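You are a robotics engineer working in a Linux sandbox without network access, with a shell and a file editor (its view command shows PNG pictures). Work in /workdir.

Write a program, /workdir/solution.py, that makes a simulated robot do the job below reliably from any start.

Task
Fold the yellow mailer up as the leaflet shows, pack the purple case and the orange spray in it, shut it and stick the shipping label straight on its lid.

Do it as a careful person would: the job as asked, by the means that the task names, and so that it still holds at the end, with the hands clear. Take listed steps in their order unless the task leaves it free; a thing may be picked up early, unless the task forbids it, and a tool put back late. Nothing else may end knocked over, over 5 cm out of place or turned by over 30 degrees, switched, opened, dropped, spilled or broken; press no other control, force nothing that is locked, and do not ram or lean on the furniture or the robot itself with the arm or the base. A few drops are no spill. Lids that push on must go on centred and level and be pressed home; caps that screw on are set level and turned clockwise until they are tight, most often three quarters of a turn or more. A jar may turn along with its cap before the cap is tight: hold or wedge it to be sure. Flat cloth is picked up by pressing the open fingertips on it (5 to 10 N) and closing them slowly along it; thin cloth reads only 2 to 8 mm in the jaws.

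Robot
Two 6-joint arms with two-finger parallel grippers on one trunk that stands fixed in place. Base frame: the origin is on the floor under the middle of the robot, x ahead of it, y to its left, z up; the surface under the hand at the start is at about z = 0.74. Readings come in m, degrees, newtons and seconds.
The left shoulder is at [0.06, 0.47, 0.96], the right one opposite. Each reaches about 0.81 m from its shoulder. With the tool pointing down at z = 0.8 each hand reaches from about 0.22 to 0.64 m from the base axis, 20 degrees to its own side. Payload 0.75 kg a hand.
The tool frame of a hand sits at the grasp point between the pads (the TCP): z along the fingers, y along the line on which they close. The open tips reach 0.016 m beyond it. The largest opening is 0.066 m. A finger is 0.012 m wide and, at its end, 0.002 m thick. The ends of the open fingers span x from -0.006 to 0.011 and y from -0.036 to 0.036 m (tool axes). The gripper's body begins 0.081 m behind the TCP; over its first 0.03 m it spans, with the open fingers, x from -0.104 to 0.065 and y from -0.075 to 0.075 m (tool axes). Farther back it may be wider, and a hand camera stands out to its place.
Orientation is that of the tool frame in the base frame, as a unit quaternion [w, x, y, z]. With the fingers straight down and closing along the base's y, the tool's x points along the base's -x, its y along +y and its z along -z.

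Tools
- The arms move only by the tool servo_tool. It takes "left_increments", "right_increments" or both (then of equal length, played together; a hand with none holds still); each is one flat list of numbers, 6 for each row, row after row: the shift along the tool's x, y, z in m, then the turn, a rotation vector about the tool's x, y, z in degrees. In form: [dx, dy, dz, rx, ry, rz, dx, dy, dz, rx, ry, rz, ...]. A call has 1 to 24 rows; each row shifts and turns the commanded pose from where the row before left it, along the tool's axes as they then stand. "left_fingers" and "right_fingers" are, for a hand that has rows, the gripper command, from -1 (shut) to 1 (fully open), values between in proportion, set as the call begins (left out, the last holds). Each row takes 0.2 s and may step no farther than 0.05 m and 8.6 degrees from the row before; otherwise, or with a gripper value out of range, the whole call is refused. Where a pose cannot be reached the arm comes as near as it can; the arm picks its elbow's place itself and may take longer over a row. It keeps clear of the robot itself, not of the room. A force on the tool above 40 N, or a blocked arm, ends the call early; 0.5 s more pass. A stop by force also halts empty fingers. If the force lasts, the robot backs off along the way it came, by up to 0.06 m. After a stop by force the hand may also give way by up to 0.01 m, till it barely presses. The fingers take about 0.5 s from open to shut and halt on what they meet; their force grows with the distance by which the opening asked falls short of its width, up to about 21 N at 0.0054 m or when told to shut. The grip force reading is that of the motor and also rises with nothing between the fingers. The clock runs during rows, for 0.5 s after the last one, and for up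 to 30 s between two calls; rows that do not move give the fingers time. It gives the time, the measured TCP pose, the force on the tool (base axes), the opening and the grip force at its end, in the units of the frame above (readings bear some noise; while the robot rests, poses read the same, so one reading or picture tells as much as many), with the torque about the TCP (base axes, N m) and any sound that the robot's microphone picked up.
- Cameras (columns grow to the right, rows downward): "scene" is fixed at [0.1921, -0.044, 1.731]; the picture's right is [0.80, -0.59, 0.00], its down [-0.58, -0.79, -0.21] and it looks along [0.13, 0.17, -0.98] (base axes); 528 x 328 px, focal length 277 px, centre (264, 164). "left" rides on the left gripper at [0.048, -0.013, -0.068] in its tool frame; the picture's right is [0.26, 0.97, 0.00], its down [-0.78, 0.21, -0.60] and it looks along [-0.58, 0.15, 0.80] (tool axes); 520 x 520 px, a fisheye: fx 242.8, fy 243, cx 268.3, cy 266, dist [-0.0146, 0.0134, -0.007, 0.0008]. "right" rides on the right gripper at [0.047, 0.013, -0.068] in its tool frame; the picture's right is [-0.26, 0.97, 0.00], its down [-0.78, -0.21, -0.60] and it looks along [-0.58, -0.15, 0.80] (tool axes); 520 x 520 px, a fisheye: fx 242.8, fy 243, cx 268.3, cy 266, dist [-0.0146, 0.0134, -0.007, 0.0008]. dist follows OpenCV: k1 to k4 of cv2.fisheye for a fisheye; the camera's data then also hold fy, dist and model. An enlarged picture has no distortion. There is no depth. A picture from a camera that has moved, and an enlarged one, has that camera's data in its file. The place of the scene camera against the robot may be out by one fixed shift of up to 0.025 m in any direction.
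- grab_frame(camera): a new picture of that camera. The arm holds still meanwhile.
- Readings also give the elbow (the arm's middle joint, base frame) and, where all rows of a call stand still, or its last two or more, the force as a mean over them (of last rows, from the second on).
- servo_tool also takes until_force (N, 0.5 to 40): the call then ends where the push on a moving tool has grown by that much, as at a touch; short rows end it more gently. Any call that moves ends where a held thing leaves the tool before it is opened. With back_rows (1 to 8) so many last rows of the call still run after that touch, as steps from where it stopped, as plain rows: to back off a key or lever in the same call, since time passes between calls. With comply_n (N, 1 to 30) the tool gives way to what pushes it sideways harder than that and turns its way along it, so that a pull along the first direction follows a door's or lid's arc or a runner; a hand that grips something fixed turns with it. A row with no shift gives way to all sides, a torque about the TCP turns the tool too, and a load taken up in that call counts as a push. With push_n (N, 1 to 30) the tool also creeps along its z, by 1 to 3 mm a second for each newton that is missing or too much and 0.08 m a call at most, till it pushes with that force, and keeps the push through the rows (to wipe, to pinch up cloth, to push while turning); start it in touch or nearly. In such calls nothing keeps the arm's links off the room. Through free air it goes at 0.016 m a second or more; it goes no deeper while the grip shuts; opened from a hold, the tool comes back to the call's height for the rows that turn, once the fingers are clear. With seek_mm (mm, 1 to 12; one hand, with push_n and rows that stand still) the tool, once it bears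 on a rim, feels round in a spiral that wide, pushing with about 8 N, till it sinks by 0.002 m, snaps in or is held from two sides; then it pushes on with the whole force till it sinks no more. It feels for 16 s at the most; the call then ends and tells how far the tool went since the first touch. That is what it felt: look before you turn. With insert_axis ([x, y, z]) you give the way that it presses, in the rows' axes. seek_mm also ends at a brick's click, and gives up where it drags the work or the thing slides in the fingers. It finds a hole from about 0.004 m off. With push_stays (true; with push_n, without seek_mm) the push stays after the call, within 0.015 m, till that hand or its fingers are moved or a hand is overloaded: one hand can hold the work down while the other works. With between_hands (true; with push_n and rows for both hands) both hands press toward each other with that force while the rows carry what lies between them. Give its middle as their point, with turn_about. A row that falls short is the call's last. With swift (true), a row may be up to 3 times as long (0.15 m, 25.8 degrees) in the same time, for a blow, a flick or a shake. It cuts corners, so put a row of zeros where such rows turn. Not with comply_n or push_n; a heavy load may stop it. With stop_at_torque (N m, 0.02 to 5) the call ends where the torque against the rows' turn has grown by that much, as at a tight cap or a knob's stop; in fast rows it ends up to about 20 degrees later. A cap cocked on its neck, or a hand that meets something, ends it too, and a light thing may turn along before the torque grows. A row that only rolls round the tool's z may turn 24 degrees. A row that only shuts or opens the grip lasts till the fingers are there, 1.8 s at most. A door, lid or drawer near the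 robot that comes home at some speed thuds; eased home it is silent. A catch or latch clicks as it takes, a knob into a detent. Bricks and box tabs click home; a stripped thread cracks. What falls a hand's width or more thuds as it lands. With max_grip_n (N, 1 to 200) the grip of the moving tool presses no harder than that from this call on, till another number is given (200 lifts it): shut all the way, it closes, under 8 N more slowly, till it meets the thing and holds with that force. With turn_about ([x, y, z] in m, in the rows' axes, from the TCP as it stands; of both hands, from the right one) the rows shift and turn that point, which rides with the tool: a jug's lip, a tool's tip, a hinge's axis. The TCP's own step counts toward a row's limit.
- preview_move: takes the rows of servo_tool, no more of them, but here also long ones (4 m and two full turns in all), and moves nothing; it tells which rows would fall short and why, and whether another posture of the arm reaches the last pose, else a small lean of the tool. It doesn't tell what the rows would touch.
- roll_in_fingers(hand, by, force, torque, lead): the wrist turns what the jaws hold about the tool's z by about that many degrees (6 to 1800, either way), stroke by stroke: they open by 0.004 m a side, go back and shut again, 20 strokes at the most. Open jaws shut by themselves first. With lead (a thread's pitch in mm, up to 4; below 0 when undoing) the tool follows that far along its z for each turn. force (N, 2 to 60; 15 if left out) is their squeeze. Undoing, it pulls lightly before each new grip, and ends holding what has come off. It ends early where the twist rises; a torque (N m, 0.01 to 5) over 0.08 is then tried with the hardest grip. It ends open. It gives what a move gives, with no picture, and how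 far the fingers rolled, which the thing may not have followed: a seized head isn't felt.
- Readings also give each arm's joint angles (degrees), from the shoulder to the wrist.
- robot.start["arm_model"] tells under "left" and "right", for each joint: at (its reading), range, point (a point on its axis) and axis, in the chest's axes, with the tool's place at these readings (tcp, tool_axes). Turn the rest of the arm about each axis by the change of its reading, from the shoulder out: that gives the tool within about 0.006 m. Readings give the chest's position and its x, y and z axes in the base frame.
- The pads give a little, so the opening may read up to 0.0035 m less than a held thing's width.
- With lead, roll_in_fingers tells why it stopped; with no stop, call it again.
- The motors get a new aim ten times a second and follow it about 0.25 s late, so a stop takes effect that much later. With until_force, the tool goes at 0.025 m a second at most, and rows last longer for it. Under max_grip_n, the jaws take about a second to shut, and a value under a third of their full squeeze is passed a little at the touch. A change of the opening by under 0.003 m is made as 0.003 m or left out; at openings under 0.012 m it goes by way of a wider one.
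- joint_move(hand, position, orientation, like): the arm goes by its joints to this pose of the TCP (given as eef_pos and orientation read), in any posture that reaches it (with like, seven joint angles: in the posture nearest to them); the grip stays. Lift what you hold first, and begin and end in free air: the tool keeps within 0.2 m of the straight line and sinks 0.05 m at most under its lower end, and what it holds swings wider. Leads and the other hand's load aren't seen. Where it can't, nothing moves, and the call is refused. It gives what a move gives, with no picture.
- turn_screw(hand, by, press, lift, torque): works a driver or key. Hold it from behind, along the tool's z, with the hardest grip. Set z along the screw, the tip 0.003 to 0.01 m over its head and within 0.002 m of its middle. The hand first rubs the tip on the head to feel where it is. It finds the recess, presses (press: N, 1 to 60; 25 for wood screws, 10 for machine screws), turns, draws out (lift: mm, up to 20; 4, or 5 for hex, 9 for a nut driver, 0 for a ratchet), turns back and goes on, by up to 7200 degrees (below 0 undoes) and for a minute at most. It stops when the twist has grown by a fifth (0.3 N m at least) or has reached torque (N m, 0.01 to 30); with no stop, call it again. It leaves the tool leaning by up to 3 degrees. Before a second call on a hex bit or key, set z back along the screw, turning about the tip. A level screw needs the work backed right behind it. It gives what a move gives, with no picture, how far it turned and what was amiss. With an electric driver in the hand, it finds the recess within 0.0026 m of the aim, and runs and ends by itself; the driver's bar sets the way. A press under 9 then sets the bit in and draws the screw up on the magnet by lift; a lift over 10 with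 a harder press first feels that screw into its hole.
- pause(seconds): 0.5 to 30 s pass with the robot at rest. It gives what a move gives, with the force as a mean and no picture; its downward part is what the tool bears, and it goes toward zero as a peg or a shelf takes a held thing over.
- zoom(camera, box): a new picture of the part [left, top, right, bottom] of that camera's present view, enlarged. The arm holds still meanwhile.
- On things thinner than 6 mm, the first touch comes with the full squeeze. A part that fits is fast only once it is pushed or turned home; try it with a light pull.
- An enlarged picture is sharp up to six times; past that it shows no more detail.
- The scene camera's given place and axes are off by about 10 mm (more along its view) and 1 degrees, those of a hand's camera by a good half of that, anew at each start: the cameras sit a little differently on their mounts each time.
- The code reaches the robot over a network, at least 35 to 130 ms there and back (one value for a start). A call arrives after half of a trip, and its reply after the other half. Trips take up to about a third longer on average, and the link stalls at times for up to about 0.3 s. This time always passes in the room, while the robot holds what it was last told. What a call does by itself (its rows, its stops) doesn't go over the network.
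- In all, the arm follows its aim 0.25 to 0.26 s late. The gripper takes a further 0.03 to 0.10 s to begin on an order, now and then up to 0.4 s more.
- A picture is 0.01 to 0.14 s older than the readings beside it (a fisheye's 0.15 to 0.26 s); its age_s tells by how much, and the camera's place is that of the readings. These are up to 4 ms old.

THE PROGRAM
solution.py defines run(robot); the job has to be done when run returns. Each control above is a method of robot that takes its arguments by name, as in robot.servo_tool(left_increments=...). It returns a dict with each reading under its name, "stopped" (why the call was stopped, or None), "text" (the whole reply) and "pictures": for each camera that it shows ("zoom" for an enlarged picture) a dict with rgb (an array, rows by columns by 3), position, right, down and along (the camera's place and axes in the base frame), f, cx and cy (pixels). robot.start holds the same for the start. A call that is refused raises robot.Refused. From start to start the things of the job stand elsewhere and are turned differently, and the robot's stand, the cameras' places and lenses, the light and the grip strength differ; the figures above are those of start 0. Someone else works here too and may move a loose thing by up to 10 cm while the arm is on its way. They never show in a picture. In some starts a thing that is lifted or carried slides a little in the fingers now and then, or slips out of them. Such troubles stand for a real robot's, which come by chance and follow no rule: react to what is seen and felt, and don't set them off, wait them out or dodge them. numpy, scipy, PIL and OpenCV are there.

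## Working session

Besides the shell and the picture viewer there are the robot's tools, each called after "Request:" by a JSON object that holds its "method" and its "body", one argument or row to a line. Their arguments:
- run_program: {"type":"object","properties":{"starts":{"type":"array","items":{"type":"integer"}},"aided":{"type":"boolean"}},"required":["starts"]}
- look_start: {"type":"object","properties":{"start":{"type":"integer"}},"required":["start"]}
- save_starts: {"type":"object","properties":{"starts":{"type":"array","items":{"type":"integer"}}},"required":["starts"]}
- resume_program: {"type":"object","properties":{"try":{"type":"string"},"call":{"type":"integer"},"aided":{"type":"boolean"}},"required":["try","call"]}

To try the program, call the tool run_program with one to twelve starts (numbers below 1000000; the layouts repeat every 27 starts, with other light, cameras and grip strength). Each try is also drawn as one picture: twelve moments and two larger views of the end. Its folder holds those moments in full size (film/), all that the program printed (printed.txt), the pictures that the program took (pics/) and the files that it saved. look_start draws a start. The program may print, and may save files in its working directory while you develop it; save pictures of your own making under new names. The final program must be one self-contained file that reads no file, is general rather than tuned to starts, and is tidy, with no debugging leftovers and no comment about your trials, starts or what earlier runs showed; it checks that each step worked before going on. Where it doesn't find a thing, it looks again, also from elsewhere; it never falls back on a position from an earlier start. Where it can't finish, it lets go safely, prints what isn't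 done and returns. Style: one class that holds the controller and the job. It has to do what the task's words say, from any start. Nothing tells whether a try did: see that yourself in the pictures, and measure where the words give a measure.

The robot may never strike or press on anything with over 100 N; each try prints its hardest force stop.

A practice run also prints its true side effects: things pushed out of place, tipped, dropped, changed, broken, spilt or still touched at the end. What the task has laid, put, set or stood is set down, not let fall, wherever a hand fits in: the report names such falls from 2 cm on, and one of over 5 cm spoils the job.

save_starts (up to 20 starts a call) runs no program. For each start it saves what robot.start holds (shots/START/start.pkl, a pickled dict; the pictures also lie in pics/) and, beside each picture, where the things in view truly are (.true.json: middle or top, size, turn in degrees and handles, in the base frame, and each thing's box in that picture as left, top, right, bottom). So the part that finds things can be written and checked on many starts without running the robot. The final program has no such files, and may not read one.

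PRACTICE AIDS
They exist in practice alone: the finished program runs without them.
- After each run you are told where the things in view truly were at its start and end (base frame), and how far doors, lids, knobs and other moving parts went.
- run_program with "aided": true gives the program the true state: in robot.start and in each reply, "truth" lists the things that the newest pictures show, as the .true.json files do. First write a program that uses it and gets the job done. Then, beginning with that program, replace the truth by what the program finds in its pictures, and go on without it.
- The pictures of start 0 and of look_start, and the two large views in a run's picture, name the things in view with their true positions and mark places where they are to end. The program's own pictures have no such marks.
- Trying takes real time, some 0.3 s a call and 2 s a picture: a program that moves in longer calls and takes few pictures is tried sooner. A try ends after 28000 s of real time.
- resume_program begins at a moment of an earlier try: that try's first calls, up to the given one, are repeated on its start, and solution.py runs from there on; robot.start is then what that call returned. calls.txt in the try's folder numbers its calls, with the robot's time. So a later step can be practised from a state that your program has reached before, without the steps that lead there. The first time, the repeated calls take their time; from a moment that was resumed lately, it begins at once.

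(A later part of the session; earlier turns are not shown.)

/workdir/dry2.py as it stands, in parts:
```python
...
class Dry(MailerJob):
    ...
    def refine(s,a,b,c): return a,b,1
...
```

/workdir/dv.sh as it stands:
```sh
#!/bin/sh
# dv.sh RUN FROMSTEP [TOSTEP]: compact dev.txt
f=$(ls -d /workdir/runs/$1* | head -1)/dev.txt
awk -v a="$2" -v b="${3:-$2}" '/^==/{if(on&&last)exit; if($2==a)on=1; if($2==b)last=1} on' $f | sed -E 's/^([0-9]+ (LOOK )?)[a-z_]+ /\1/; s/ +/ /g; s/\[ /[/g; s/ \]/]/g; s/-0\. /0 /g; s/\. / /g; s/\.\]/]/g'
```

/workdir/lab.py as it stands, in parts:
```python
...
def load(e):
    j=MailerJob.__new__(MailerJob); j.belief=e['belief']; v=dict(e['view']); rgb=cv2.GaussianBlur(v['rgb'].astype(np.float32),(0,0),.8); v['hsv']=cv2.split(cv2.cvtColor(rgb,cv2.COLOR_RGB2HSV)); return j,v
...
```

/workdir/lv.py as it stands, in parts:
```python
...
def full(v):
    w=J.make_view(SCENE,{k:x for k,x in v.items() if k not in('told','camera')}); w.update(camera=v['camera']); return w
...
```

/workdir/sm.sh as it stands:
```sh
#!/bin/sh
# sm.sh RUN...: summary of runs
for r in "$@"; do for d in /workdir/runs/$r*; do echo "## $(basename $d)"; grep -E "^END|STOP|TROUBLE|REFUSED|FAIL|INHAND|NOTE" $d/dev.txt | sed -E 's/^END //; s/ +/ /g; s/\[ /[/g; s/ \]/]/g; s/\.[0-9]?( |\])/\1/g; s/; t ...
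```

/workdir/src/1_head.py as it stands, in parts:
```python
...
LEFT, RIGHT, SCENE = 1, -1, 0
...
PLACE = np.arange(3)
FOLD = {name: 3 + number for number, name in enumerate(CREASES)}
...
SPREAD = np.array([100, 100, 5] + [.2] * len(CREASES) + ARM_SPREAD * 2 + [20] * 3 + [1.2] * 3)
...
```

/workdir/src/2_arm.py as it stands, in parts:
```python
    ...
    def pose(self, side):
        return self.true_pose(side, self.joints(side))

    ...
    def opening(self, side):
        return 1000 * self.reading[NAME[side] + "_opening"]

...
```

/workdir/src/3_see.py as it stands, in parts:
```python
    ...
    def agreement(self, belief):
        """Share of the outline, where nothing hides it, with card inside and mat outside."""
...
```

```bash
cd /workdir; sh sm.sh 084_start16 084_start15; sh dv.sh 084_start16 fold_tuck shut_lid | cut -c1-170
```

```text
## 084_start16
calibrate 55 t98 [300 76 0];clear_room 63 t109 [300 76 0];crease_walls 97 t181 [339 82 -4] B=43 F=39;square_up 108 t202 [381 78 1] B=38;raise_front 135 t264 [384 74 -1] Rfe=-35 F=94 Lfe=-35;raise_back 159 t317 [383 75 -1] Rbe=-12 B=87 Lbe=-12;lean_lid 179 t352 [386 75 -1] Rbe=-4 B=82 lid=-27;fold_left_ears 213 t446 [386 76 -1] Lfe=83 Lbe=84;crease_left_side 231 t476 [391 76 -1] Rfe=-10 Lo=25;260 NOTE rocks 4;close_left_side 263 t531 [394 78 0] Rbe=-0 B=91 Lo=90 Lfe=90 Li=101 Lt=80 Lbe=90;fold_right_ears 282 t584 [394 77 0] Rbe=88 Rfe=83;298 STOP stopped in row 1 (right hand): the held thing left the tool;298 REFUSED joint_move joint_move was refused: it found no way there; nothing moved;305 STOP stopped in row 1 (right hand): the held thing left the tool;305 REFUSED joint_move joint_move was refused: it found no way there; nothing moved;305 REFUSED joint_move joint_move was refused: it found no way there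; nothing moved;315 NOTE rocks 7;close_right_side 327 t658 [392 91 0] Ro=90 Rt=78 Ri=101 Rfe=90;pack_case 349 t689 [389 92 1];pack_spray 371 t718 [389 92 1];fold_tuck 390 t754 [391 92 0] Rt=81 tuck=56;fold_left_wing 416 t808 [393 92 0] Lw=96;fold_right_wing 445 t868 [396 92 1] Rw=73 lid=-23;shut_lid 464 t907 [310 98 3] Rt=94 Ri=86 lid=-0 tuck=74;481 INHAND None;TROUBLE 482 the label is not to be seen in the fingers;stick_label 482 t945 [303 127 3] Rw=77 lid=4 tuck=102;TROUBLE 508 the label was not found;stick_label 508 t997 [316 60 2] Rw=73 tuck=75;TROUBLE 532 the label was not found;stick_label 532 t1046 [315 56 3];

## 084_start15
calibrate 55 t98 [300 76 0];clear_room 63 t109 [300 76 0];crease_walls 97 t184 [339 78 -4] B=43 F=39;square_up 108 t210 [380 74 -1] B=39;raise_front 157 t306 [384 72 -2] Rfe=-44 F=97 Lfe=-44;raise_back 181 t358 [384 71 -2] Rbe=-10 B=86 Lbe=-10;lean_lid 201 t393 [387 71 -2] Rbe=-4 B=81 lid=-27;fold_left_ears 235 t487 [387 72 -2] F=92 Lbe=83 Lfe=83;crease_left_side 253 t516 [393 70 -2] Rfe=-12 Lfe=86 Lo=24;282 NOTE rocks 4;close_left_side 285 t570 [396 70 -1] B=91 Lbe=90 Li=100 Lfe=90 Lt=80 Lo=90;fold_right_ears 304 t617 [397 69 -1] Rbe=87 Rfe=83;320 STOP stopped in row 1 (right hand): the held thing left the tool;321 REFUSED joint_move joint_move was refused: it found no way there; nothing moved;325 STOP stopped in row 1 (right hand): the held thing left the tool;334 NOTE rocks 2;close_right_side 346 t678 [387 88 -1] Ro=90 Rt=81 Ri=98 Rfe=90;pack_case 379 t722 [384 89 0];pack_spray 401 t751 [384 89 0];fold_tuck 420 t787 [387 90 -1] tuck=55;fold_left_wing 446 t841 [388 91 -1] Lw=95;fold_right_wing 475 t900 [386 91 -1] Rw=91 Li=91 Lt=89;486 STOP stopped in row 5 (right hand): the held thing left the tool;shut_lid 497 t943 [388 90 0] lid=91 tuck=88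;512 INHAND (array([-29.1, -9.1, 0]), np.float64(-0.0));stick_label 539 t1015 [389 89 0];

== fold_tuck from call 371
372 l[1 197 194] e[1 0 2]f F[13 -5 1] op65.9 M[0.3 1.3 0.4]
375 LOOK 0.95 0.6s [389.8 89.8 0.3] err [-0.2 -1.2 -0.4] lid=-27 tuck=-2 Lt=90/82 Li=90/98 Rt=90/78 Ri=90/101
376 r[-21 -143 152] e[1 1 8]f F[1 -1 5] op56.3 M[0.2 1.2 0.4]
377 r[-21 -76 93] e[1 3 9]f F[-7 -11 3] op56.3 M[0.2 1.2 0.4]
378 r[-22 -76 70] e[0 9 19] F[2 2 16] op57.0 M[1.2 1.2 -0.6] Rt=81 Ri=99
380 l[129 169 205] e[0 -1 4]f F[-14 0 4] op44.0 M[1.2 1.2 -0.6]
381 l[128 54 207] e[-2 1 6]f F[-14 6 4] op44.0 M[1.2 1.2 -0.6]
382 l[130 54 207] e[1 1 6] F[-10 4 3] op1.8 M[1.2 1.2 -0.6] lid=-26
383 l[72 53 173] e[-1 0 2] F[3 2 3] op1.9 M[2.2 1.2 -0.6] tuck=110 lid=-28
384 l[93 53 204] e[1 0 4] F[-8 3 -1] op1.8 M[2.2 1.2 -0.6] tuck=58
385 l[94 53 203] e[2 0 4] F[-4 2 0] op39.8 M[2.2 1.2 -0.6] tuck=56
386 l[94 169 203] e[1 -1 3] F[12 -1 -7] op39.8 M[2.2 1.2 -0.6] B=90
387 l[2 197 192] e[2 0 1]f F[10 -3 -3] op39.8 M[2.2 1.2 -0.6]
390 LOOK 0.92 0.6s [392 90.5 -0.1] err [0 -0.6 0.1] lid=-27/-28 tuck=51 Rt=90/81 Ri=90/99
END fold_tuck 390 t754 [391 92 0] Rt=81 tuck=56
== fold_left_wing from call 390
391 l[108 153 165] e[-1 -3 5]f F[-16 1 2] op39.8 M[0 0.6 -0.1]
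392 l[89 80 125] e[0 -1 3]f F[3 1 4] op39.8 M[0 0.6 -0.1]
393 l[89 80 124] e[0 -1 2] F[-1 0 3] op5.8 M[0 0.6 -0.1]
394 l[88 78 131] e[3 2 6] F[-8 13 2] op5.8 M[0 0.6 -0.1] Lw=97 lid=-25
396 l[89 79 129] e[3 0 6] F[-12 7 0] op5.8 M[1 0.6 -0.1] Lw=56 lid=-26
397 l[89 78 129] e[3 -1 6] F[-10 5 0] op23.7 M[1 0.6 -0.1]
398 l[64 112 204] e[1 1 4] F[12 -7 -1] op23.7 M[1 0.6 -0.1]
399 l[49 147 154] e[1 -1 4]f F[-13 0 2] op43.7 M[1 0.6 -0.1]
402 LOOK 0.93 0.4s [392.9 90.5 -0.3] err [-0.1 -0.6 -0.1] lid=-26 Lw=59/56 Lt=90/82 Rt=90/81 Ri=90/99
403 l[83 106 136] e[1 0 3]f F[-13 4 3] op43.7 M[0.1 0.6 0.1]
404 l[79 64 136] e[1 2 2] F[2 1 3] op43.7 M[0.1 0.6 0.1] Lw=108 lid=-30
405 l[79 64 136] e[1 1 1] F[1 2 4] op35.8 M[0.1 0.6 0.1] Lw=111
406 l[79 23 138] e[1 1 3] F[-13 7 4] op36.0 M[0.1 0.6 0.1] Lw=142 lid=-27
407 l[80 22 137] e[2 1 3] F[-13 5 4] op20.6 M[0.1 0.6 0.1] Lw=162 lid=-22
409 l[81 21 138] e[2 0 3] F[-8 3 4] op65.9 M[1.1 0.6 0.1] Lw=115 lid=-26
410 l[64 22 143] e[0 0 2] F[14 -4 -6] op65.9 M[1.1 0.6 0.1] Lw=96
411 l[63 168 142] e[-1 0 1] F[14 -2 -6] op65.9 M[1.1 0.6 0.1]
412 l[2 198 193] e[1 1 1]f F[11 -2 0] op65.9 M[1.1 0.6 0.1]
413 r[-21 -182 160] e[1 2 6] F[9 8 -3] op56.3 M[1.1 0.6 0.1]
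416 LOOK 0.96 0.5s [393.5 90.3 -0.5] err [-0.6 -0.8 -0.3] lid=-25 tuck=49 Lw=95/96 Lt=90/82 Li=90/98 Rt=90/81 Ri=90/98
END fold_left_wing 416 t808 [393 92 0] Lw=96
== fold_right_wing from call 416
417 l[-22 144 148] e[0 -1 3]f F[4 0 5] op55.8 M[0.6 0.8 0.3]
418 l[-22 80 88] e[0 0 3]f F[-9 6 3] op55.8 M[0.6 0.8 0.3]
419 l[-20 79 72] e[2 -8 20] F[-7 3 28] op56.5 M[0.6 0.8 0.3]
420 r[105 -155 168] e[0 0 6]f F[-15 -6 2] op40.3 M[0.6 0.8 0.3]
421 r[87 -79 131] e[0 3 8]f F[-14 -10 3] op40.3 M[0.6 0.8 0.3]
422 r[88 -77 132] e[2 4 8] F[-12 -7 4] op6.9 M[0.6 0.8 0.3]
423 r[88 -77 135] e[6 -1 9] F[-9 -23 2] op6.2 M[1.6 0.8 0.3] Rw=98 lid=-24
425 r[86 -79 132] e[3 0 7] F[-6 -7 -4] op6.1 M[2.6 0.8 0.3] Rw=60
426 r[87 -78 133] e[3 1 8] F[2 3 -1] op24.2 M[2.6 0.8 0.3] Rw=56
427 r[58 -111 207] e[0 0 7] F[11 12 0] op24.2 M[2.6 0.8 0.3]
428 r[44 -147 154] e[0 1 4]f F[1 0 3] op44.2 M[2.6 0.8 0.3]
431 LOOK 0.92 0.5s [396.1 90.7 -0.1] err [0 -0.4 0.1] lid=-25 Lt=90/82 Li=90/97 Rw=58/56 Rt=90/81
432 r[81 -104 141] e[1 2 8]f F[-14 -9 2] op44.2 M[0 0.4 -0.1]
433 r[79 -63 143] e[3 0 8] F[-9 -10 3] op44.2 M[0 0.4 -0.1] Rw=111 lid=-29
434 r[79 -62 144] e[3 1 9] F[-8 -7 4] op36.5 M[0 0.4 -0.1] Rw=115 lid=-27
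435 r[79 -20 142] e[3 2 7] F[-10 -6 4] op44.2 M[1 0.4 -0.1] Rw=123 lid=-29
436 r[80 -20 142] e[4 2 7] F[-14 -9 3] op43.5 M[1 0.4 -0.1]
438 r[80 -19 141] e[4 3 6] F[1 2 2] op65.9 M[1 0.4 0.9] Rw=73
439 r[63 -21 151] e[1 1 9] F[17 12 -6] op65.9 M[1 0.4 0.9] lid=-23
440 r[64 -166 149] e[2 3 8] F[13 8 -5] op65.9 M[1 0.4 0.9]
441 r[0 -196 197] e[0 1 6]f F[11 8 0] op65.9 M[1 0.4 0.9]
442 l[-23 184 155] e[-1 -1 0] F[6 -2 -6] op55.8 M[1 0.4 0.9] Lt=82
445 LOOK 0.95 0.4s [397.1 90.2 0.3] err [0 -0.9 -0.5] lid=-23 tuck=47 Lt=90/82 Li=90/97 Rw=74/73 Rt=90/81 Ri=90/98
END fold_right_wing 445 t868 [396 92 1] Rw=73 lid=-23
== shut_lid from call 445
446 l[-22 145 146] e[0 -1 0]f F[3 -1 5] op55.8 M[0 0.9 0.5]
447 l[-22 80 89] e[0 -1 4]f F[-8 5 4] op55.8 M[0 0.9 0.5]
448 l[-15 81 73] e[7 -6 20] F[-5 3 23] op56.0 M[0 0.9 0.5]
449 r[128 -128 166] e[0 2 6]f F[-14 -6 5] op46.1 M[1 0.9 0.5]
450 r[130 -41 167] e[2 1 7]f F[-17 -12 5] op46.1 M[1 -0.1 0.5]
451 r[34 -41 181] e[3 0 13]f F[15 9 -4] op46.1 M[1 -0.1 0.5] tuck=69 lid=6
452 r[0 -38 150] e[11 2 29]f F[11 8 4] op46.6 M[1 -0.1 0.5] tuck=105 lid=23 Rt=95
453 r[-1 -39 137] e[23 1 38]f F[12 1 18] op46.9 M[0 -0.1 -0.5] tuck=123
454 r[-5 -40 131] e[31 1 47] F[15 -2 31] op48.3 M[-4 -2.1 -2.5] Rw=71 tuck=132 Ri=84
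455 l[-24 186 156] e[-2 0 0] F[0 0 -7] op55.8 M[-42 0.9 14.5] tuck=126 B=91
456 r[-37 -24 109] e[3 4 15] F[-5 -10 8] op46.2 M[-67 5.9 8.5] lid=12 tuck=136
457 r[-53 -26 96] e[-4 2 4] F[10 12 -4] op64.5 M[-78 5.9 4.5] lid=7 tuck=75
458 r[-57 -27 67] e[-5 1 1] F[1 -1 5] op64.3 M[-85 6.9 2.5] Rw=83 lid=5
460 r[-58 -25 173] e[-6 2 1] F[-1 0 -7] op64.3 M[-86 6.9 2.5] Rw=73 lid=3
461 r[-6 -195 192] e[-6 2 0]f F[10 10 -2] op64.3 M[-86 6.9 2.5] lid=-0
464 LOOK 0.77 4.0s [310.9 96.8 2.6] err [-0.2 -0.3 -0.2] lid=89/-0 tuck=88/74 Lt=90/82 Li=90/97 Rt=89/94
END shut_lid 464 t907 [310 98 3] Rt=94 Ri=86 lid=-0 tuck=74
```

View /workdir/runs/084_start16/film.png

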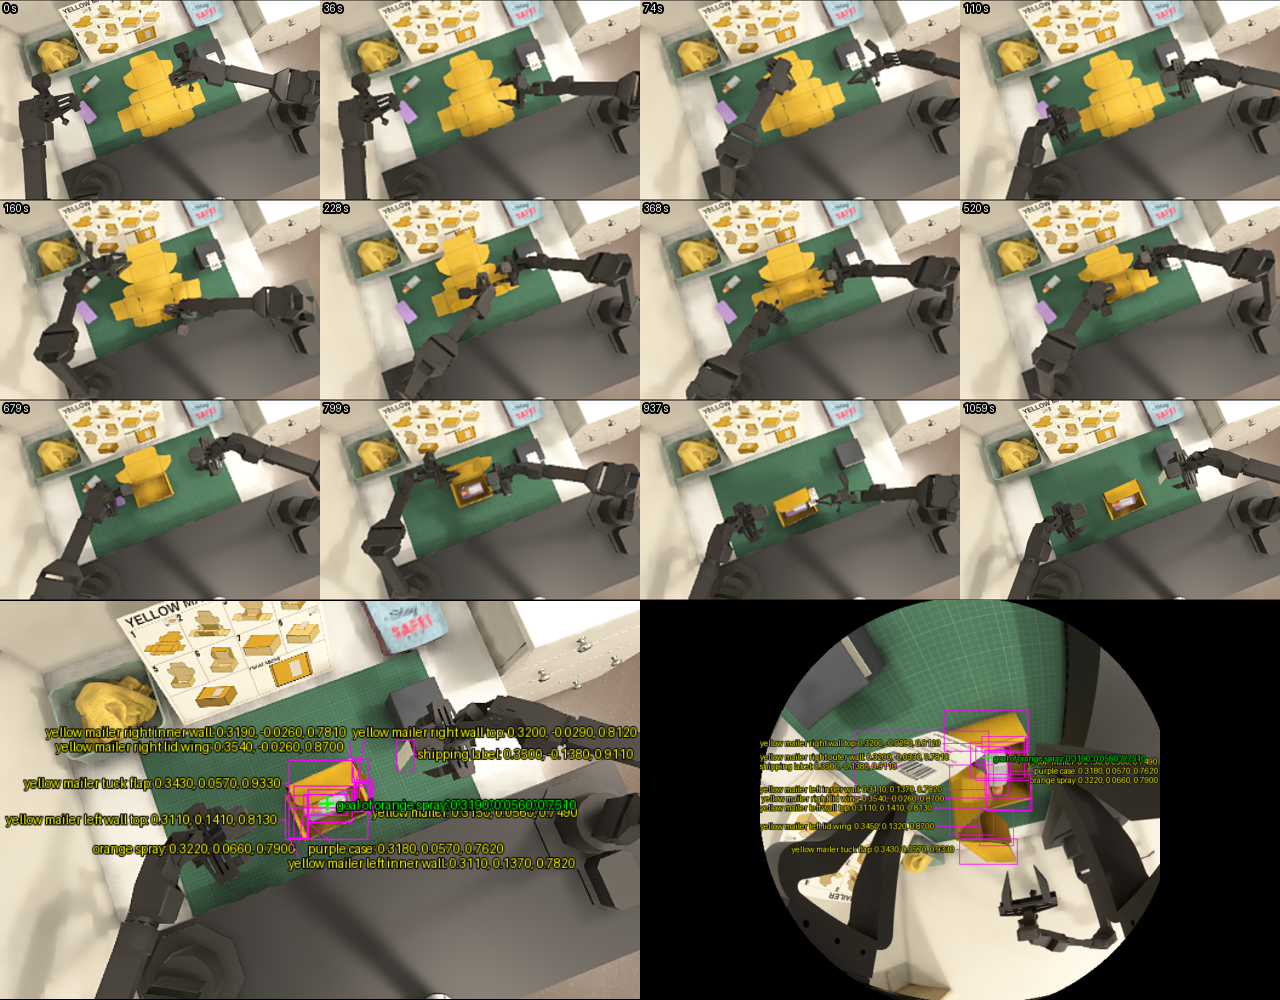

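```bash
cd /workdir; sh dv.sh 084_start15 pack_case | cut -c1-130; for r in 084_start14 084_start17 084_start20 084_start26; do sh dv.sh $r shut_lid | sed -n 6,14p | cut -c1-110; echo; done; sh dv.sh 084_start16 close_right_side | sed -n 8,34p | cut -c1-150
```

```text
== pack_case from call 346
349 LOOK 0.92 0.3s [388.6 90.5 -0.3] err [0.2 0.5 0.3] Lt=89/81 Li=90/98 Rt=90/81 Ri=90/98
350 l[43 260 191] e[-1 0 0]f F[-10 6 -2] op66.0 M[-0.2 -0.5 -0.3]
351 ITEM case [396 436] -2 true [396 433 759] -3.0 0
352 l[9 345 150] e[1 0 0]f F[12 -2 0] op66.0 M[-0.2 -0.5 -0.3]
353 l[9 345 75] e[1 0 0]f F[4 -2 6] op66.0 M[-0.2 -0.5 -0.3]
354 ITEM case [397 435] -2 true [396 433 759] -3.0 0
355 l[11 346 38] e[1 2 0]f F[4 0 5] op66.0 M[-0.2 -0.5 -0.3]
356 l[12 346 7] e[2 1 1]f F[4 1 6] op66.0 M[-0.2 -0.5 -0.3]
357 l[11 347 4] e[1 2 -2] F[4 0 4] op0.0 M[-0.2 -0.5 -0.3]
358 l[10 347 4] e[0 2 -2] F[3 -1 4] op0.0 M[-0.2 -0.5 -0.3]
359 l[10 346 4] e[0 1 -2] F[0 0 4] op66.0 M[-0.2 -0.5 -0.3]
360 l[10 344 104] e[0 0 -1]f F[0 0 -9] op66.0 M[-0.2 -0.5 -0.3]
361 l[43 261 190] e[-1 1 0]f F[-1 1 -8] op66.0 M[-0.2 -0.5 -0.3]
362 ITEM case [336 370] -3 true [338 367 759] -3.0 0
363 l[-50 278 150] e[0 -1 0]f F[11 -4 0] op66.0 M[-0.2 -0.5 -0.3]
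364 l[-51 278 74] e[-1 -1 -1]f F[1 0 5] op66.0 M[-0.2 -0.5 -0.3]
365 ITEM case [339 370] -3 true [338 367 759] -3.0 0
366 l[-46 278 39] e[1 -1 1]f F[2 -1 5] op66.0 M[-0.2 -0.5 -0.3]
367 l[-46 279 7] e[2 0 1]f F[3 -1 5] op66.0 M[-0.2 -0.5 -0.3]
368 l[-46 279 6] e[2 0 0] F[0 0 8] op54.8 M[-0.2 -0.5 -0.3]
369 l[-46 279 6] e[2 0 0] F[1 0 8] op54.8 M[-0.2 -0.5 -0.3]
370 l[-49 278 104] e[-1 0 -1]f F[0 0 -8] op54.8 M[-0.2 -0.5 -0.3]
371 l[-2 187 109] e[0 0 -1]f F[-10 8 -1] op54.8 M[-0.2 -0.5 -0.3]
372 ITEM case [390 279] -90 true [389 282 862] 270.0 0
373 l[-2 -5 108] e[0 -1 -2] F[-9 13 -1] op54.8 M[-0.2 -0.5 -0.3]
374 l[-3 -4 21] e[-1 0 0]f F[2 -3 4] op54.8 M[-0.2 -0.5 -0.3]
375 l[-2 -4 10] e[0 0 2] F[-2 3 8] op54.8 M[-0.2 -0.5 -0.3]
376 l[-3 -4 7] e[-1 0 -1] F[0 1 6] op65.8 M[-2.2 0.5 0.7]
377 l[-2 -4 129] e[0 -1 -1]f F[0 0 -7] op65.8 M[-3.2 0.5 0.7]
378 l[-2 -5 129] e[0 -1 -1] F[0 0 -6] op65.8 M[-3.2 0.5 0.7]
379 ITEM case [384 92] -89 true [382 92 762] -90.0 0
END pack_case 379 t722 [384 89 0]
451 r[130 -43 156] e[1 -1 -1]f F[-16 -11 6] op46.4 M[0.7 0.8 0.2]
452 r[33 -41 174] e[1 0 6]f F[12 7 -3] op46.7 M[0.7 0.8 0.2] tuck=72 lid=10
453 r[-13 -37 126] e[-3 3 5]f F[8 10 -1] op46.9 M[0.7 0.8 0.2] tuck=106 lid=43
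454 r[-26 -38 101] e[-2 2 2]f F[-1 2 7] op46.3 M[0.7 0.8 0.2] tuck=111 lid=59
455 r[-35 -39 84] e[1 1 0] F[-1 1 5] op46.2 M[0.7 0.8 0.2] lid=70
456 l[-23 184 156] e[-1 -2 1] F[-1 -1 -7] op55.9 M[0.7 0.8 0.2]
457 STOP stopped in row 5 (right hand): the held thing left the tool; the commanded pose is now the measured o
460 r[-37 -30 93] e[3 -2 -1] F[-8 -11 4] op45.4 M[1.7 0.8 1.2] tuck=102 lid=73
461 r[-46 -30 92] e[3 -2 0] F[10 12 -4] op64.6 M[1.7 0.8 1.2]

452 r[137 -42 150] e[-1 0 -1]f F[-15 -11 6] op46.0 M[0.1 0.8 0.6]
453 r[33 -41 175] e[1 0 7]f F[11 8 -4] op46.2 M[1.1 -0.2 0.6] tuck=71 lid=10
454 r[-15 -37 126] e[-5 3 5]f F[6 9 -2] op46.4 M[1.1 -0.2 0.6] tuck=105 lid=44
455 r[-27 -38 100] e[-3 2 0]f F[-1 4 6] op45.3 M[1.1 -0.2 0.6] tuck=114 lid=60
456 r[-36 -40 84] e[0 0 1] F[1 1 5] op45.4 M[1.1 -0.2 0.6] lid=69
457 l[-23 186 155] e[-1 0 0] F[0 -1 -7] op55.9 M[1.1 -0.2 0.6] tuck=112
458 r[-34 -30 94] e[5 -2 0] F[-7 -10 4] op44.9 M[4.1 0.8 0.6] tuck=103 lid=71
459 r[-44 -30 93] e[5 -2 1] F[10 12 -4] op63.9 M[3.1 0.8 0.6] B=91
460 r[-48 -30 67] e[4 -2 1] F[-1 -2 8] op63.8 M[4.1 0.8 0.6] tuck=88 lid=91

445 r[133 -43 154] e[0 -1 -1]f F[-18 -13 6] op45.9 M[-0.7 0.1 0.6]
446 r[32 -40 175] e[1 1 7]f F[15 10 -4] op45.9 M[-0.7 0.1 0.6] tuck=71 lid=9
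447 r[-14 -37 125] e[-4 3 4]f F[9 11 -2] op46.2 M[0.3 0.1 0.6] tuck=110 lid=42
448 r[-26 -38 102] e[-2 2 2]f F[0 2 8] op46.5 M[0.3 0.1 0.6] tuck=116 lid=57
449 r[-35 -41 84] e[1 -1 0] F[2 3 5] op46.8 M[0.3 0.1 0.6] tuck=118 lid=69
450 l[-22 186 155] e[0 0 -1] F[-1 0 -7] op55.7 M[0.3 0.1 0.6] tuck=116 B=91
451 STOP stopped in row 5 (right hand): the held thing left the tool; the commanded pose is now the measured o
454 r[-34 -30 94] e[6 -2 0] F[-7 -12 5] op45.9 M[2.3 0.1 1.6] tuck=103 lid=71
455 r[-43 -29 93] e[6 -1 1] F[11 12 -4] op64.1 M[2.3 0.1 1.6]

452 r[134 -42 153] e[1 0 -2]f F[-17 -11 5] op46.1 M[0.2 -0.4 0.4]
453 r[32 -40 174] e[0 1 6]f F[8 6 -3] op46.3 M[0.2 -0.4 0.4] tuck=71 lid=11
454 r[-13 -37 125] e[-3 2 4]f F[8 7 -2] op46.8 M[0.2 -0.4 0.4] tuck=108 lid=44
455 r[-25 -37 103] e[-1 3 4]f F[-1 2 6] op46.6 M[1.2 -0.4 0.4] tuck=113 lid=56 Ri=98
456 r[-36 -40 83] e[0 0 -1] F[0 3 4] op46.8 M[1.2 -0.4 0.4] tuck=111 lid=70
457 l[-24 187 157] e[-2 1 1] F[1 0 -8] op55.4 M[4.2 -0.4 2.4] tuck=102 lid=73 B=91
458 r[-37 -30 91] e[2 -2 -2] F[-8 -10 4] op46.3 M[4.2 -0.4 2.4]
459 r[-45 -30 91] e[4 -2 -2] F[11 11 -5] op64.3 M[4.2 -0.4 2.4]
460 r[-49 -29 68] e[3 -2 2] F[2 2 6] op64.3 M[4.2 -0.4 2.4] tuck=88 lid=91

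291 r[-5 -67 97] e[2 -4 -1] F[-8 -15 2] op0.0 M[0.2 1.4 0.1] Ri=13 Rt=25 Ro=90 Rbe=90
292 r[-6 -72 96] e[1 -1 1] F[8 14 -1] op15.8 M[0.2 1.4 0.1] Ri=11 Rt=28
293 r[-5 -80 95] e[1 -2 3] F[9 12 -2] op31.8 M[0.2 1.4 0.1]
294 r[-4 -86 92] e[1 -1 3] F[8 11 -1] op47.8 M[0.2 1.4 0.1]
295 r[-6 -75 62] e[-1 0 2] F[2 3 6] op48.2 M[0.2 1.4 0.1] Rt=71
296 r[-7 -68 32] e[1 0 3] F[-7 -15 4] op48.2 M[0.2 1.4 0.1] Ri=28 Rt=100
297 r[-8 -72 26] e[0 1 3] F[-8 -16 4] op48.0 M[0.2 0.4 0.1] Ri=38
298 STOP stopped in row 1 (right hand): the held thing left the tool; the commanded pose is now the measured one
298 REFUSED joint_move joint_move was refused: it found no way there; nothing moved
300 r[-7 -74 24] e[0 -1 2] F[-7 -12 4] op31.8 M[1.2 1.4 0.1] Ri=50
301 r[-7 -73 24] e[1 0 2] F[-4 -6 1] op36.0 M[1.2 1.4 0.1] Ri=48
302 r[-7 -77 18] e[0 2 1] F[-8 -15 4] op36.0 M[1.2 1.4 0.1] Ri=56
303 r[-7 -78 17] e[0 1 0] F[-2 -2 5] op23.8 M[2.2 1.4 0.1] Ri=66 Rt=96
304 r[-7 -78 18] e[0 1 1] F[-3 -7 0] op24.3 M[2.2 1.4 0.1]
305 STOP stopped in row 1 (right hand): the held thing left the tool; the commanded pose is now the measured one
305 REFUSED joint_move joint_move was refused: it found no way there; nothing moved
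305 REFUSED joint_move joint_move was refused: it found no way there; nothing moved
306 r[-6 -79 20] e[1 3 7] F[-7 -14 0] op22.4 M[2.2 1.4 0.1] tilt1 Ri=74 Rt=90
307 r[-4 -81 22] e[3 1 9] F[-6 -14 2] op8.3 M[5.2 5.4 0.1] tilt1 Ri=111 Rt=69
308 r[-5 -84 21] e[2 1 9] F[10 20 -7] op10.9 M[3.2 1.4 1.1] Ri=116 Rt=62
309 r[-3 -82 24] e[4 2 13] F[-10 -22 3] op8.6 M[5.2 4.4 0.1] tilt1 Ri=102 Rt=78
310 r[-5 -85 21] e[2 1 7] F[11 20 -8] op10.9 M[3.2 0.4 1.1] Ri=114 Rt=64
311 r[-4 -83 24] e[4 1 13] F[-10 -23 4] op8.6 M[5.2 4.4 0.1] tilt1 Ri=101 Rt=79
312 r[-5 -85 21] e[2 1 7] F[11 20 -7] op10.9 M[3.2 0.4 1.1] tilt1 Ri=114 Rt=64
313 r[-3 -83 24] e[4 1 13] F[-10 -23 2] op8.6 M[5.2 4.4 0.1] tilt1 Ri=101 Rt=79
314 HEARD heard: click, click
314 r[-5 -86 21] e[3 0 7] F[12 21 -8] op10.9 M[3.2 0.4 1.1] tilt1 Rt=76
```

```bash
cd /workdir; cat lv.py; cat ed.py; cat dry2.py | head -90; nproc
```

```text
"log viewer helpers (dev): L=load(run); overlay(entry) draws the model on a logged view"
import pickle,glob,numpy as np,cv2
exec(''.join(open(f).read() for f in sorted(glob.glob('/workdir/src/[0-9]_*.py'))))
np.set_printoptions(precision=1,suppress=True,linewidth=200)
def load(run):
    d=sorted(glob.glob(f'/workdir/runs/{run}*'))[0]; return pickle.load(open(d+'/log.pkl','rb'))
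J=MailerJob(type('R',(),dict(start=pickle.load(open('/workdir/shots/0/start.pkl','rb')))))
def full(v):
    w=J.make_view(SCENE,{k:x for k,x in v.items() if k not in('told','camera')}); w.update(camera=v['camera']); return w
def overlay(v,b,spots=False):
    im=v['rgb'].copy(); w=full(v); pose=J.camera_pose(w,b); c,px,_=J.silhouette(w,pose,*J.edge_points(b))
    for p in px: cv2.circle(im,tuple(int(x) for x in p.round()),1,(255,0,0),-1)
    if spots:
        for p in w['spots']: im[int(round(p[1])),int(round(p[0]))]=0,0,255
    return im
def save(ims,cols=3,h=400,out='/workdir/tmp/a.png'):
    ims=[cv2.resize(i,(int(i.shape[1]*h/i.shape[0]),h),interpolation=cv2.INTER_AREA if i.shape[0]>h else cv2.INTER_CUBIC) for i in ims]
    rows=[np.hstack(ims[i:i+cols]) for i in range(0,len(ims),cols)]; W=max(r.shape[1] for r in rows)
    cv2.imwrite(out,np.vstack([np.pad(r,((0,0),(0,W-r.shape[1]),(0,0))) for r in rows])[...,::-1])
import glob
def sub(a,b,f=None):
    fs=[f] if f else [g for g in glob.glob('/workdir/src/[0-9]_*.py') if a in open(g).read()]
    assert len(fs)==1,(a,fs); s=open(fs[0]).read(); assert s.count(a)==1,(a,s.count(a)); open(fs[0],'w').write(s.replace(a,b))
def method(name,new):
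    "replace a whole method (with decorator) by new text"
    import re
    for g in glob.glob('/workdir/src/[0-9]_*.py'):
        s=open(g).read(); m=re.search(r'^(    @\w+\n)?    def '+name+r'\(.*?(?=^    (def |@|# ---)|^def |\Z)',s,re.S|re.M)
        if m: open(g,'w').write(s[:m.start()]+(new.strip('\n')+'\n\n' if new else '')+s[m.end():]); return
    assert 0,name
"dry run of the job over layouts with a perfect robot: reach, joint ranges, clearances to the room. dry2.py [starts] [-v stage]"
import os,sys,glob,json,pickle,numpy as np,geo
exec(''.join(open(f).read() for f in sorted(glob.glob('/workdir/src/[0-9]_*.py'))))
exec(''.join(open('/workdir/dev.py').readlines()[4:8]))
PAN={'fold_left_ears':('lid','tuck','Lw','Rw','F','B'),'lean_lid':('Rw',)}
class Dry(MailerJob):
    def __init__(s,n,check=True):
        M=None
        if isinstance(n,str): M=np.array(eval(n))*1e-3; n=0
        st=pickle.load(open(f'/workdir/shots/{n}/start.pkl','rb')); s.T={t['name']:t for f in glob.glob(f'/workdir/shots/{n}/pics/*.true.json') for t in json.load(open(f))['things']}
        super().__init__(type('R',(),dict(start=st,Refused=KeyError))); s.M0=np.array(s.T['yellow mailer']['centre'][:2])
        if M is not None:
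            for t in s.T.values():
                if 'centre' in t: t['centre']=np.array(t['centre'])+[*(M-s.M0),0]
            s.M0=M
        s.stage=''; s.room=geo.room(s.M0); s.op={1:66,-1:66}; s.rep={}; s.check=check; s.ends=[]; s.overview=None
        s.items={k:s.T[k] for k in('purple case','orange spray')}; s.k=0
    def make_view(s,camera,picture): return dict(camera=camera)
    def photograph(s,camera,points=None): return dict(camera=camera)
    def refine(s,a,b,c): return a,b,1
    def update(s,loose,still=False):
        if still: s.belief[:3]=[*s.M0*1e3,0]
        if s.stage=='raise_front' and not hasattr(s,'dr'): s.dr=1; s.belief[:3]+=eval(os.environ.get('D','0'))
        return True
    def find_mat_end(s,v): return s.M0[0]*1e3+317
    def find_case(s,v,near,reach,base): t=s.T['purple case']; return (near[:2],90) if base>MAT else (np.array(t['centre'][:2])*1e3,t['yaw']+90)
    def find_spray(s,v,near,reach,base): t=s.T['orange spray']; return (near[:2],90) if base>MAT else (np.array(t['centre'][:2])*1e3,t['yaw']+90)
    def find_label(s,v,near,reach,h,slope=None):
        if h==FEEDER: s.peeled=1
        if not hasattr(s,'peeled'): return None
        return (s.M0*1e3+[110,-312],0) if h==FEEDER else (s.at((0,-20,0),LEVEL)[0][:2],0)
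    def look(s,e=None): super().look(e)
    def joints(s,side): return np.clip(s.goal[side],LOWEST,HIGHEST) if hasattr(s,'goal') else super().joints(side)
    def opening(s,side): return {'clear_room':55,'pack_case':55,'pack_spray':34}.get(s.stage,10)
    def joints_for(s,side,tip,axes,roll=0.):
        q=super().joints_for(side,tip,axes,roll); a=np.linalg.norm(turn_of(s.true_pose(side,q)[1].T@axes))
        if a>.1 and -a<s.rep.get((s.stage,NAME[side][0]+'.lean'),(0,))[0]: s.rep[s.stage,NAME[side][0]+'.lean']=(-a,s.k+1)
        return q
    def wait(s,t): s.reading['clock']+=t
    def anchor(s): pass
    def holds_card(s,side): return True
    def holds_wall(s): return True
    def lead(s,side,q): return 0*q
    def learn_trail(s,*a): pass
    def note(s,k,v):
        if v<s.rep.get((s.stage,k),(1e9,))[0]: s.rep[s.stage,k]=(v,s.k)
    def send(s,queue,openings):
        s.op.update(openings); s.clicks=1; s.k+=1
        for i,cmd in enumerate(queue):
            for h,q in cmd.items():
                n=NAME[h][0]; d=abs(q-s.command[h]).max(); w=s.links(h,q); r=606-np.linalg.norm(w[2]-w[0])
                if d>20: s.note(n+'.jump',-d)
                for j,m in((3,175-abs(q[3])),(4,q[4]-8),(4,124-q[4])):
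                    if m<8: s.note(f'{n}.q{j+1}',m)
            s.command.update(cmd)
            if s.check and(i%2==0 or i==len(queue)-1):
                H={}
                for h in HANDS: p,R=s.true_pose(h,s.command[h]); H[NAME[h]]=geo.hand(NAME[h],p*1e-3,R,s.op[h]*1e-3,s.command[h])
                T={}
                if s.stage in PAN:
                    A={SHORT[k]:s.fold(k) for k in CREASES}; T={k:v for k,v in geo.frames(s.place[:2]*1e-3,s.place[2],A).items() if k in PAN[s.stage]}
                for (h,part,ob),v in geo.clear(H,T,s.room,.008,s.items).items():
                    if not(part[0]=='f' and ob in('board','table','label') or ob in('board','feeder') and v>-.004 and h=='r' and part in('cam','body','wrist') and s.stage in('raise_front','raise_back','lean_lid','fold_left_ears','crease_left_side')): s.note(f"{h}.{part.rstrip('+-')}/{ob.rstrip('01234567+-')}",v*1e3)
        for h in queue[-1]:
            if abs(s.goal[h][5])>175: s.note(NAME[h][0]+'.clamp',170-abs(s.goal[h][5]))
            s.ends.append((s.stage,h,s.command[h]))
        if s.stage==VERB: print(s.k,{NAME[h][0]:np.round(s.goal[h]).astype(int).tolist() for h in queue[-1]})
    def pick(s,f,w,d,b=0): s.items.pop('purple case' if w>50 else 'orange spray',0); return super().pick(f,w,d,b)
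    def work(s):
        for f in s.steps():
            s.stage=f.__name__; s.k=0
            try: f()
            except RuntimeError as e: s.rep[s.stage,'FAIL '+str(e)]=(0,s.k+1); break
            if s.stage==LAST: break
VERB=sys.argv[sys.argv.index('-v')+1] if '-v' in sys.argv else ''
LAST=sys.argv[sys.argv.index('-l')+1] if '-l' in sys.argv else ''
if __name__=='__main__':
    R={}
    for n in [int(a) if a.isdigit() else a for a in sys.argv[1:] if a[0].isdigit()] or range(27):
        j=Dry(n); j.work()
        for k,v in j.rep.items(): R.setdefault(k,[]).append((v[0],n,v[1]))
    order=[f.__name__ for f in j.steps()]
    for st in order:
        o=[f"{k[1]}={min(v,key=lambda x:x[0])[0]:.0f}@{min(v,key=lambda x:x[0])[2]}["+' '.join(str(x[1]) for x in sorted(v,key=lambda x:x[0])[:3])+('+' if len(v)>3 else '')+']' for k,v in R.items() if k[0]==st]
        if o: print(st,*o)
2
```

```bash
cd /workdir; cat > hyp.py <<'EOF'
"offline: agreement of the true fold against a wrong alternative, per check"
import sys; from lv import *
R=RIGHT;L=LEFT
# stage, index of look in the stage, crease, alternative angle
T=[('fold_right_ears',-1,(R,'front ear'),-9),('fold_right_ears',-1,(R,'back ear'),-5),('fold_right_ears',0,(R,'front ear'),85),('fold_right_ears',0,(R,'back ear'),85),
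   ('fold_left_ears',-1,(L,'front ear'),-30),('fold_left_ears',-1,(L,'back ear'),-10),('fold_left_ears',0,(L,'front ear'),85),('fold_left_ears',0,(L,'back ear'),85),
   ('fold_tuck',-1,'tuck',0),('fold_tuck',0,'tuck',53),('shut_lid',-1,'lid',-25),('fold_right_wing',-1,'lid',90),('crease_left_side',-1,(L,'outer'),0),('crease_left_side',0,(L,'outer'),23)]
out={t:[] for t in T}
for d in sorted(glob.glob('/workdir/runs/08[34]_*')):
    if '084_start16' in d: continue
    log=pickle.load(open(d+'/log.pkl','rb'))
    for t in T:
        idx=[i for i,e in enumerate(log) if e['stage']==t[0] and 'post' in e][t[1]]; e=log[idx]; b,doubt,loose,still,n=e['prior']
        J.views=[full(x['view']) for x in log[idx-n+1:idx+1]]; J.belief=e['post'].copy()
        sp=np.zeros(len(SPREAD)); sp[PLACE]=15,15,4; sp[list(FOLD.values())]=1; sp[[FOLD[k] for k in list(loose)+[t[2]]]]=12
        a=J.agreement(J.belief); J.belief[FOLD[t[2]]]=t[3]
        r=J.refine(J.belief,doubt+np.diag(sp**2)); out[t].append((a,r[2],r[0][FOLD[t[2]]]))
for t,v in out.items():
    v=np.array(v); print(t,'true min %.2f med %.2f'%(v[:,0].min(),np.median(v[:,0])),'gain',np.sort(100*(v[:,0]-v[:,1])).round().astype(int),'ends',np.percentile(v[:,2],[0,50,100]).round())
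EOF
time python3 hyp.py
```

```text
('fold_right_ears', -1, (-1, 'front ear'), -9) true min 0.72 med 0.79 gain [0 0 1 1 1 2 2 2 2 2 3 3 4] ends [ 9. 14. 17.]
('fold_right_ears', -1, (-1, 'back ear'), -5) true min 0.72 med 0.79 gain [-1  0  0  0  1  1  1  1  1  1  2  2  8] ends [-5. 24. 26.]
('fold_right_ears', 0, (-1, 'front ear'), 85) true min 0.71 med 0.80 gain [0 0 1 4 5 6 6 7 7 7 8 8 8] ends [85. 85. 85.]
('fold_right_ears', 0, (-1, 'back ear'), 85) true min 0.71 med 0.80 gain [ 7  7  8  9  9  9  9 10 10 11 11 11 12] ends [85. 85. 85.]
('fold_left_ears', -1, (1, 'front ear'), -30) true min 0.79 med 0.85 gain [ 0  1  1  2  3  3  3  3  3  7 10 12 15] ends [-30.   7.   9.]
('fold_left_ears', -1, (1, 'back ear'), -10) true min 0.79 med 0.85 gain [12 12 13 14 14 14 14 14 14 14 15 15 16] ends [-10. -10. -10.]
('fold_left_ears', 0, (1, 'front ear'), 85) true min 0.75 med 0.83 gain [2 2 3 3 4 4 5 5 5 5 6 6 7] ends [85. 85. 85.]
('fold_left_ears', 0, (1, 'back ear'), 85) true min 0.75 med 0.83 gain [2 2 2 3 3 3 3 3 3 3 4 4 6] ends [85. 85. 85.]
('fold_tuck', -1, 'tuck', 0) true min 0.87 med 0.92 gain [2 3 5 5 5 6 7 7 7 7 7 8 8] ends [-0.  0.  0.]
('fold_tuck', 0, 'tuck', 53) true min 0.92 med 0.93 gain [1 3 3 4 4 5 5 5 5 6 6 8 8] ends [53. 53. 53.]
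('shut_lid', -1, 'lid', -25) true min 0.97 med 0.97 gain [16 21 21 21 21 22 22 22 23 23 23 25 26] ends [-25. -25. -25.]
('fold_right_wing', -1, 'lid', 90) true min 0.93 med 0.95 gain [16 17 18 18 18 18 19 19 19 19 20 20 22] ends [85. 86. 87.]
('crease_left_side', -1, (1, 'outer'), 0) true min 0.83 med 0.89 gain [ 0  0  0  0  0  0  0  0  0  0  0  0 20] ends [11. 24. 26.]
('crease_left_side', 0, (1, 'outer'), 23) true min 0.82 med 0.87 gain [-1 -1  0  0  0  0  0  0  0  0  0  0  1] ends [-1. -0. -0.]
real	1m54.563s
user	3m31.032s
sys	0m1.096s
```

```bash
cd /workdir; cat > slip.py <<'EOF'
"did anything slide in the fingers? truth offset of item to the left tip while held"
import sys; from lv import *
for d in sorted(sum([glob.glob(f'/workdir/runs/{r}*') for r in sys.argv[1:]],[])):
    log=pickle.load(open(d+'/log.pkl','rb')); o=d[14:]; b=None; rel={}
    for e in log:
        if 'post' in e: b=e['post']
        if b is None or 'left_opening' not in e['r']: continue
        J.belief=b; J.reading=e['r']; T={t['name']:t for t in e['r'].get('truth',[])}
        for st,name,h,lo,hi in(('pack_case','purple case',1,50,60),('pack_spray','orange spray',1,29,39),('stick_label','shipping label',-1,-1,3),('close_right_side','yellow mailer',1,5,13)):
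            if e['stage']==st and name in T and lo<J.opening(h)<hi:
                p,R=J.pose(h); rel.setdefault(name,[]).append((np.array(T[name]['centre'])*1e3-p)@R)
    print(o,*[f'{k[:6]}{np.ptp(v,axis=0).round().astype(int)}' for k,v in rel.items()])
EOF
python3 slip.py 08[0-4]
```

```text
080_start10 yellow[2 1 2] purple[5 5 1] orange[5 8 1] shippi[ 3 10  2]
080_start13 yellow[2 1 2] purple[1 6 1] orange[2 3 1] shippi[1 8 1]
080_start21
080_start8
081_start21
081_start30 yellow[2 1 2] purple[6 1 1] orange[6 1 1] shippi[1 9 2]
081_start38 yellow[1 1 1] purple[1 2 2] orange[1 2 1] shippi[1 8 1]
081_start49
081_start52 yellow[3 1 1] purple[7 2 1] orange[7 2 1] shippi[1 9 2]
081_start8 yellow[2 1 2] purple[5 1 1] orange[2 1 1] shippi[ 1 10  2]
082_start21 yellow[1 1 2] purple[1 1 1] orange[2 5 1] shippi[1 8 2]
082_start34 yellow[2 1 2] purple[2 1 2] orange[5 6 1] shippi[3 9 1]
082_start49 yellow[2 1 2] purple[8 9 1] orange[ 8 12  1] shippi[3 9 1]
082_start51 yellow[2 1 2] purple[1 2 1] orange[1 4 1] shippi[ 1 10  2]
082_start59 yellow[2 2 1] purple[ 3 11  1] orange[4 8 1] shippi[ 1 10  1]
082_start77 yellow[1 1 2] purple[2 2 2] orange[2 3 1] shippi[2 9 2]
083_start109 yellow[1 1 2] purple[1 1 2] orange[1 3 1] shippi[1 9 2]
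083_start137 yellow[2 1 2] purple[2 2 1] orange[ 4 16  1] shippi[ 1 11  1]
083_start166 yellow[2 1 2] purple[2 1 1] orange[1 2 1] shippi[2 9 2]
083_start195 yellow[2 1 2] purple[ 6 19  1] orange[ 4 14  1] shippi[ 4 10  2]
083_start225 yellow[1 1 1] purple[5 7 1] orange[5 6 1] shippi[ 1 10  2]
083_start255 yellow[1 1 2] purple[2 4 1] orange[3 4 1] shippi[1 8 2]
084_start14 yellow[2 1 2] purple[1 2 1] orange[4 1 1] shippi[ 2 10  2]
084_start15 yellow[2 1 2] purple[2 3 1] orange[2 2 1] shippi[ 2 11  2]
084_start16 yellow[2 1 4] purple[2 4 1] orange[2 2 1] shippi[ 3 17  3]
084_start17 yellow[2 1 2] purple[5 5 1] orange[5 3 1] shippi[1 9 1]
084_start18 yellow[3 1 2] purple[3 8 1] orange[5 4 1] shippi[2 9 1]
084_start19 yellow[1 1 2] purple[ 7 10  1] orange[7 9 2] shippi[ 1 10  2]
084_start20 yellow[2 1 2] purple[3 5 1] orange[ 2 12  1] shippi[3 9 3]
084_start26 yellow[2 1 2] purple[1 2 1] orange[2 3 1] shippi[ 3 10  2]
```

```bash
cd /workdir; cat > mv.py <<'EOF'
"when did the items move without being held"
import sys,pickle,glob,numpy as np
for d in sorted(sum([glob.glob(f'/workdir/runs/{r}*') for r in sys.argv[1:]],[])):
    log=pickle.load(open(d+'/log.pkl','rb')); last={}; o=[]
    for e in log:
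        for t in e['r'].get('truth',[]):
            if t['name'] in('purple case','orange spray','label feeder'):
                p=np.array(t['centre'])*1e3; q=last.get(t['name']); last[t['name']]=p
                if q is not None and np.linalg.norm(p-q)>12 and p[2]<770 and q[2]<770 and not 30<e['r'].get('left_opening',0)*1e3<58: o.append(f"{t['name'][7:]}@{e['stage']}:{e['n']} {q[:2].round()}->{p[:2].round()}")
    if o: print(d[14:],*o)
EOF
python3 mv.py 079 08[0-4]; grep -h "LOOK fold_.*wing" runs/08[234]*/dev.txt | grep -oE "[LR]w=(8|9|10)[0-9]/[0-9]+" | sort | uniq -c | sort -k2 | tr '\n' ' ' | tr -s ' '; grep -h "LOOK fold_tuck" runs/08[234]*/dev.txt | grep -oE "tuck=[0-9]{2}" | sort | uniq -c | tr '\n' ' ' | tr -s ' '
```

```text
080_start13 spray@pack_spray:341 [490. 348.]->[443. 321.] spray@pack_spray:343 [443. 320.]->[416. 305.]
082_start21 case@pack_case:344 [342. 502.]->[284. 464.] case@fold_left_wing:430 [391.  92.]->[387. 104.]
083_start255 spray@pack_spray:351 [540. 348.]->[541. 408.]
084_start15 case@pack_case:355 [396. 433.]->[339. 370.]
084_start16 case@stick_label:465 [314. 101.]->[315.  47.] case@stick_label:477 [315.  47.]->[304. 106.] case@stick_label:482 [304. 108.]->[307. 126.] case@stick_label:496 [307. 127.]->[318.  56.]
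 1 Lw=101/94 1 Lw=93/91 4 Lw=95/93 1 Lw=95/96 2 Lw=96/94 4 Lw=97/95 3 Lw=98/95 5 Lw=98/96 1 Lw=99/94 1 Rw=90/89 1 Rw=90/93 1 Rw=90/96 1 Rw=91/93 1 Rw=92/94 2 Rw=92/95 1 Rw=93/91 1 Rw=93/95 2 Rw=93/96 2 Rw=94/91 1 Rw=94/92 1 Rw=94/94 1 Rw=94/95 2 Rw=94/96 1 Rw=95/96  1 tuck=51 1 tuck=52 13 tuck=53 1 tuck=54 2 tuck=55 2 tuck=56 
```

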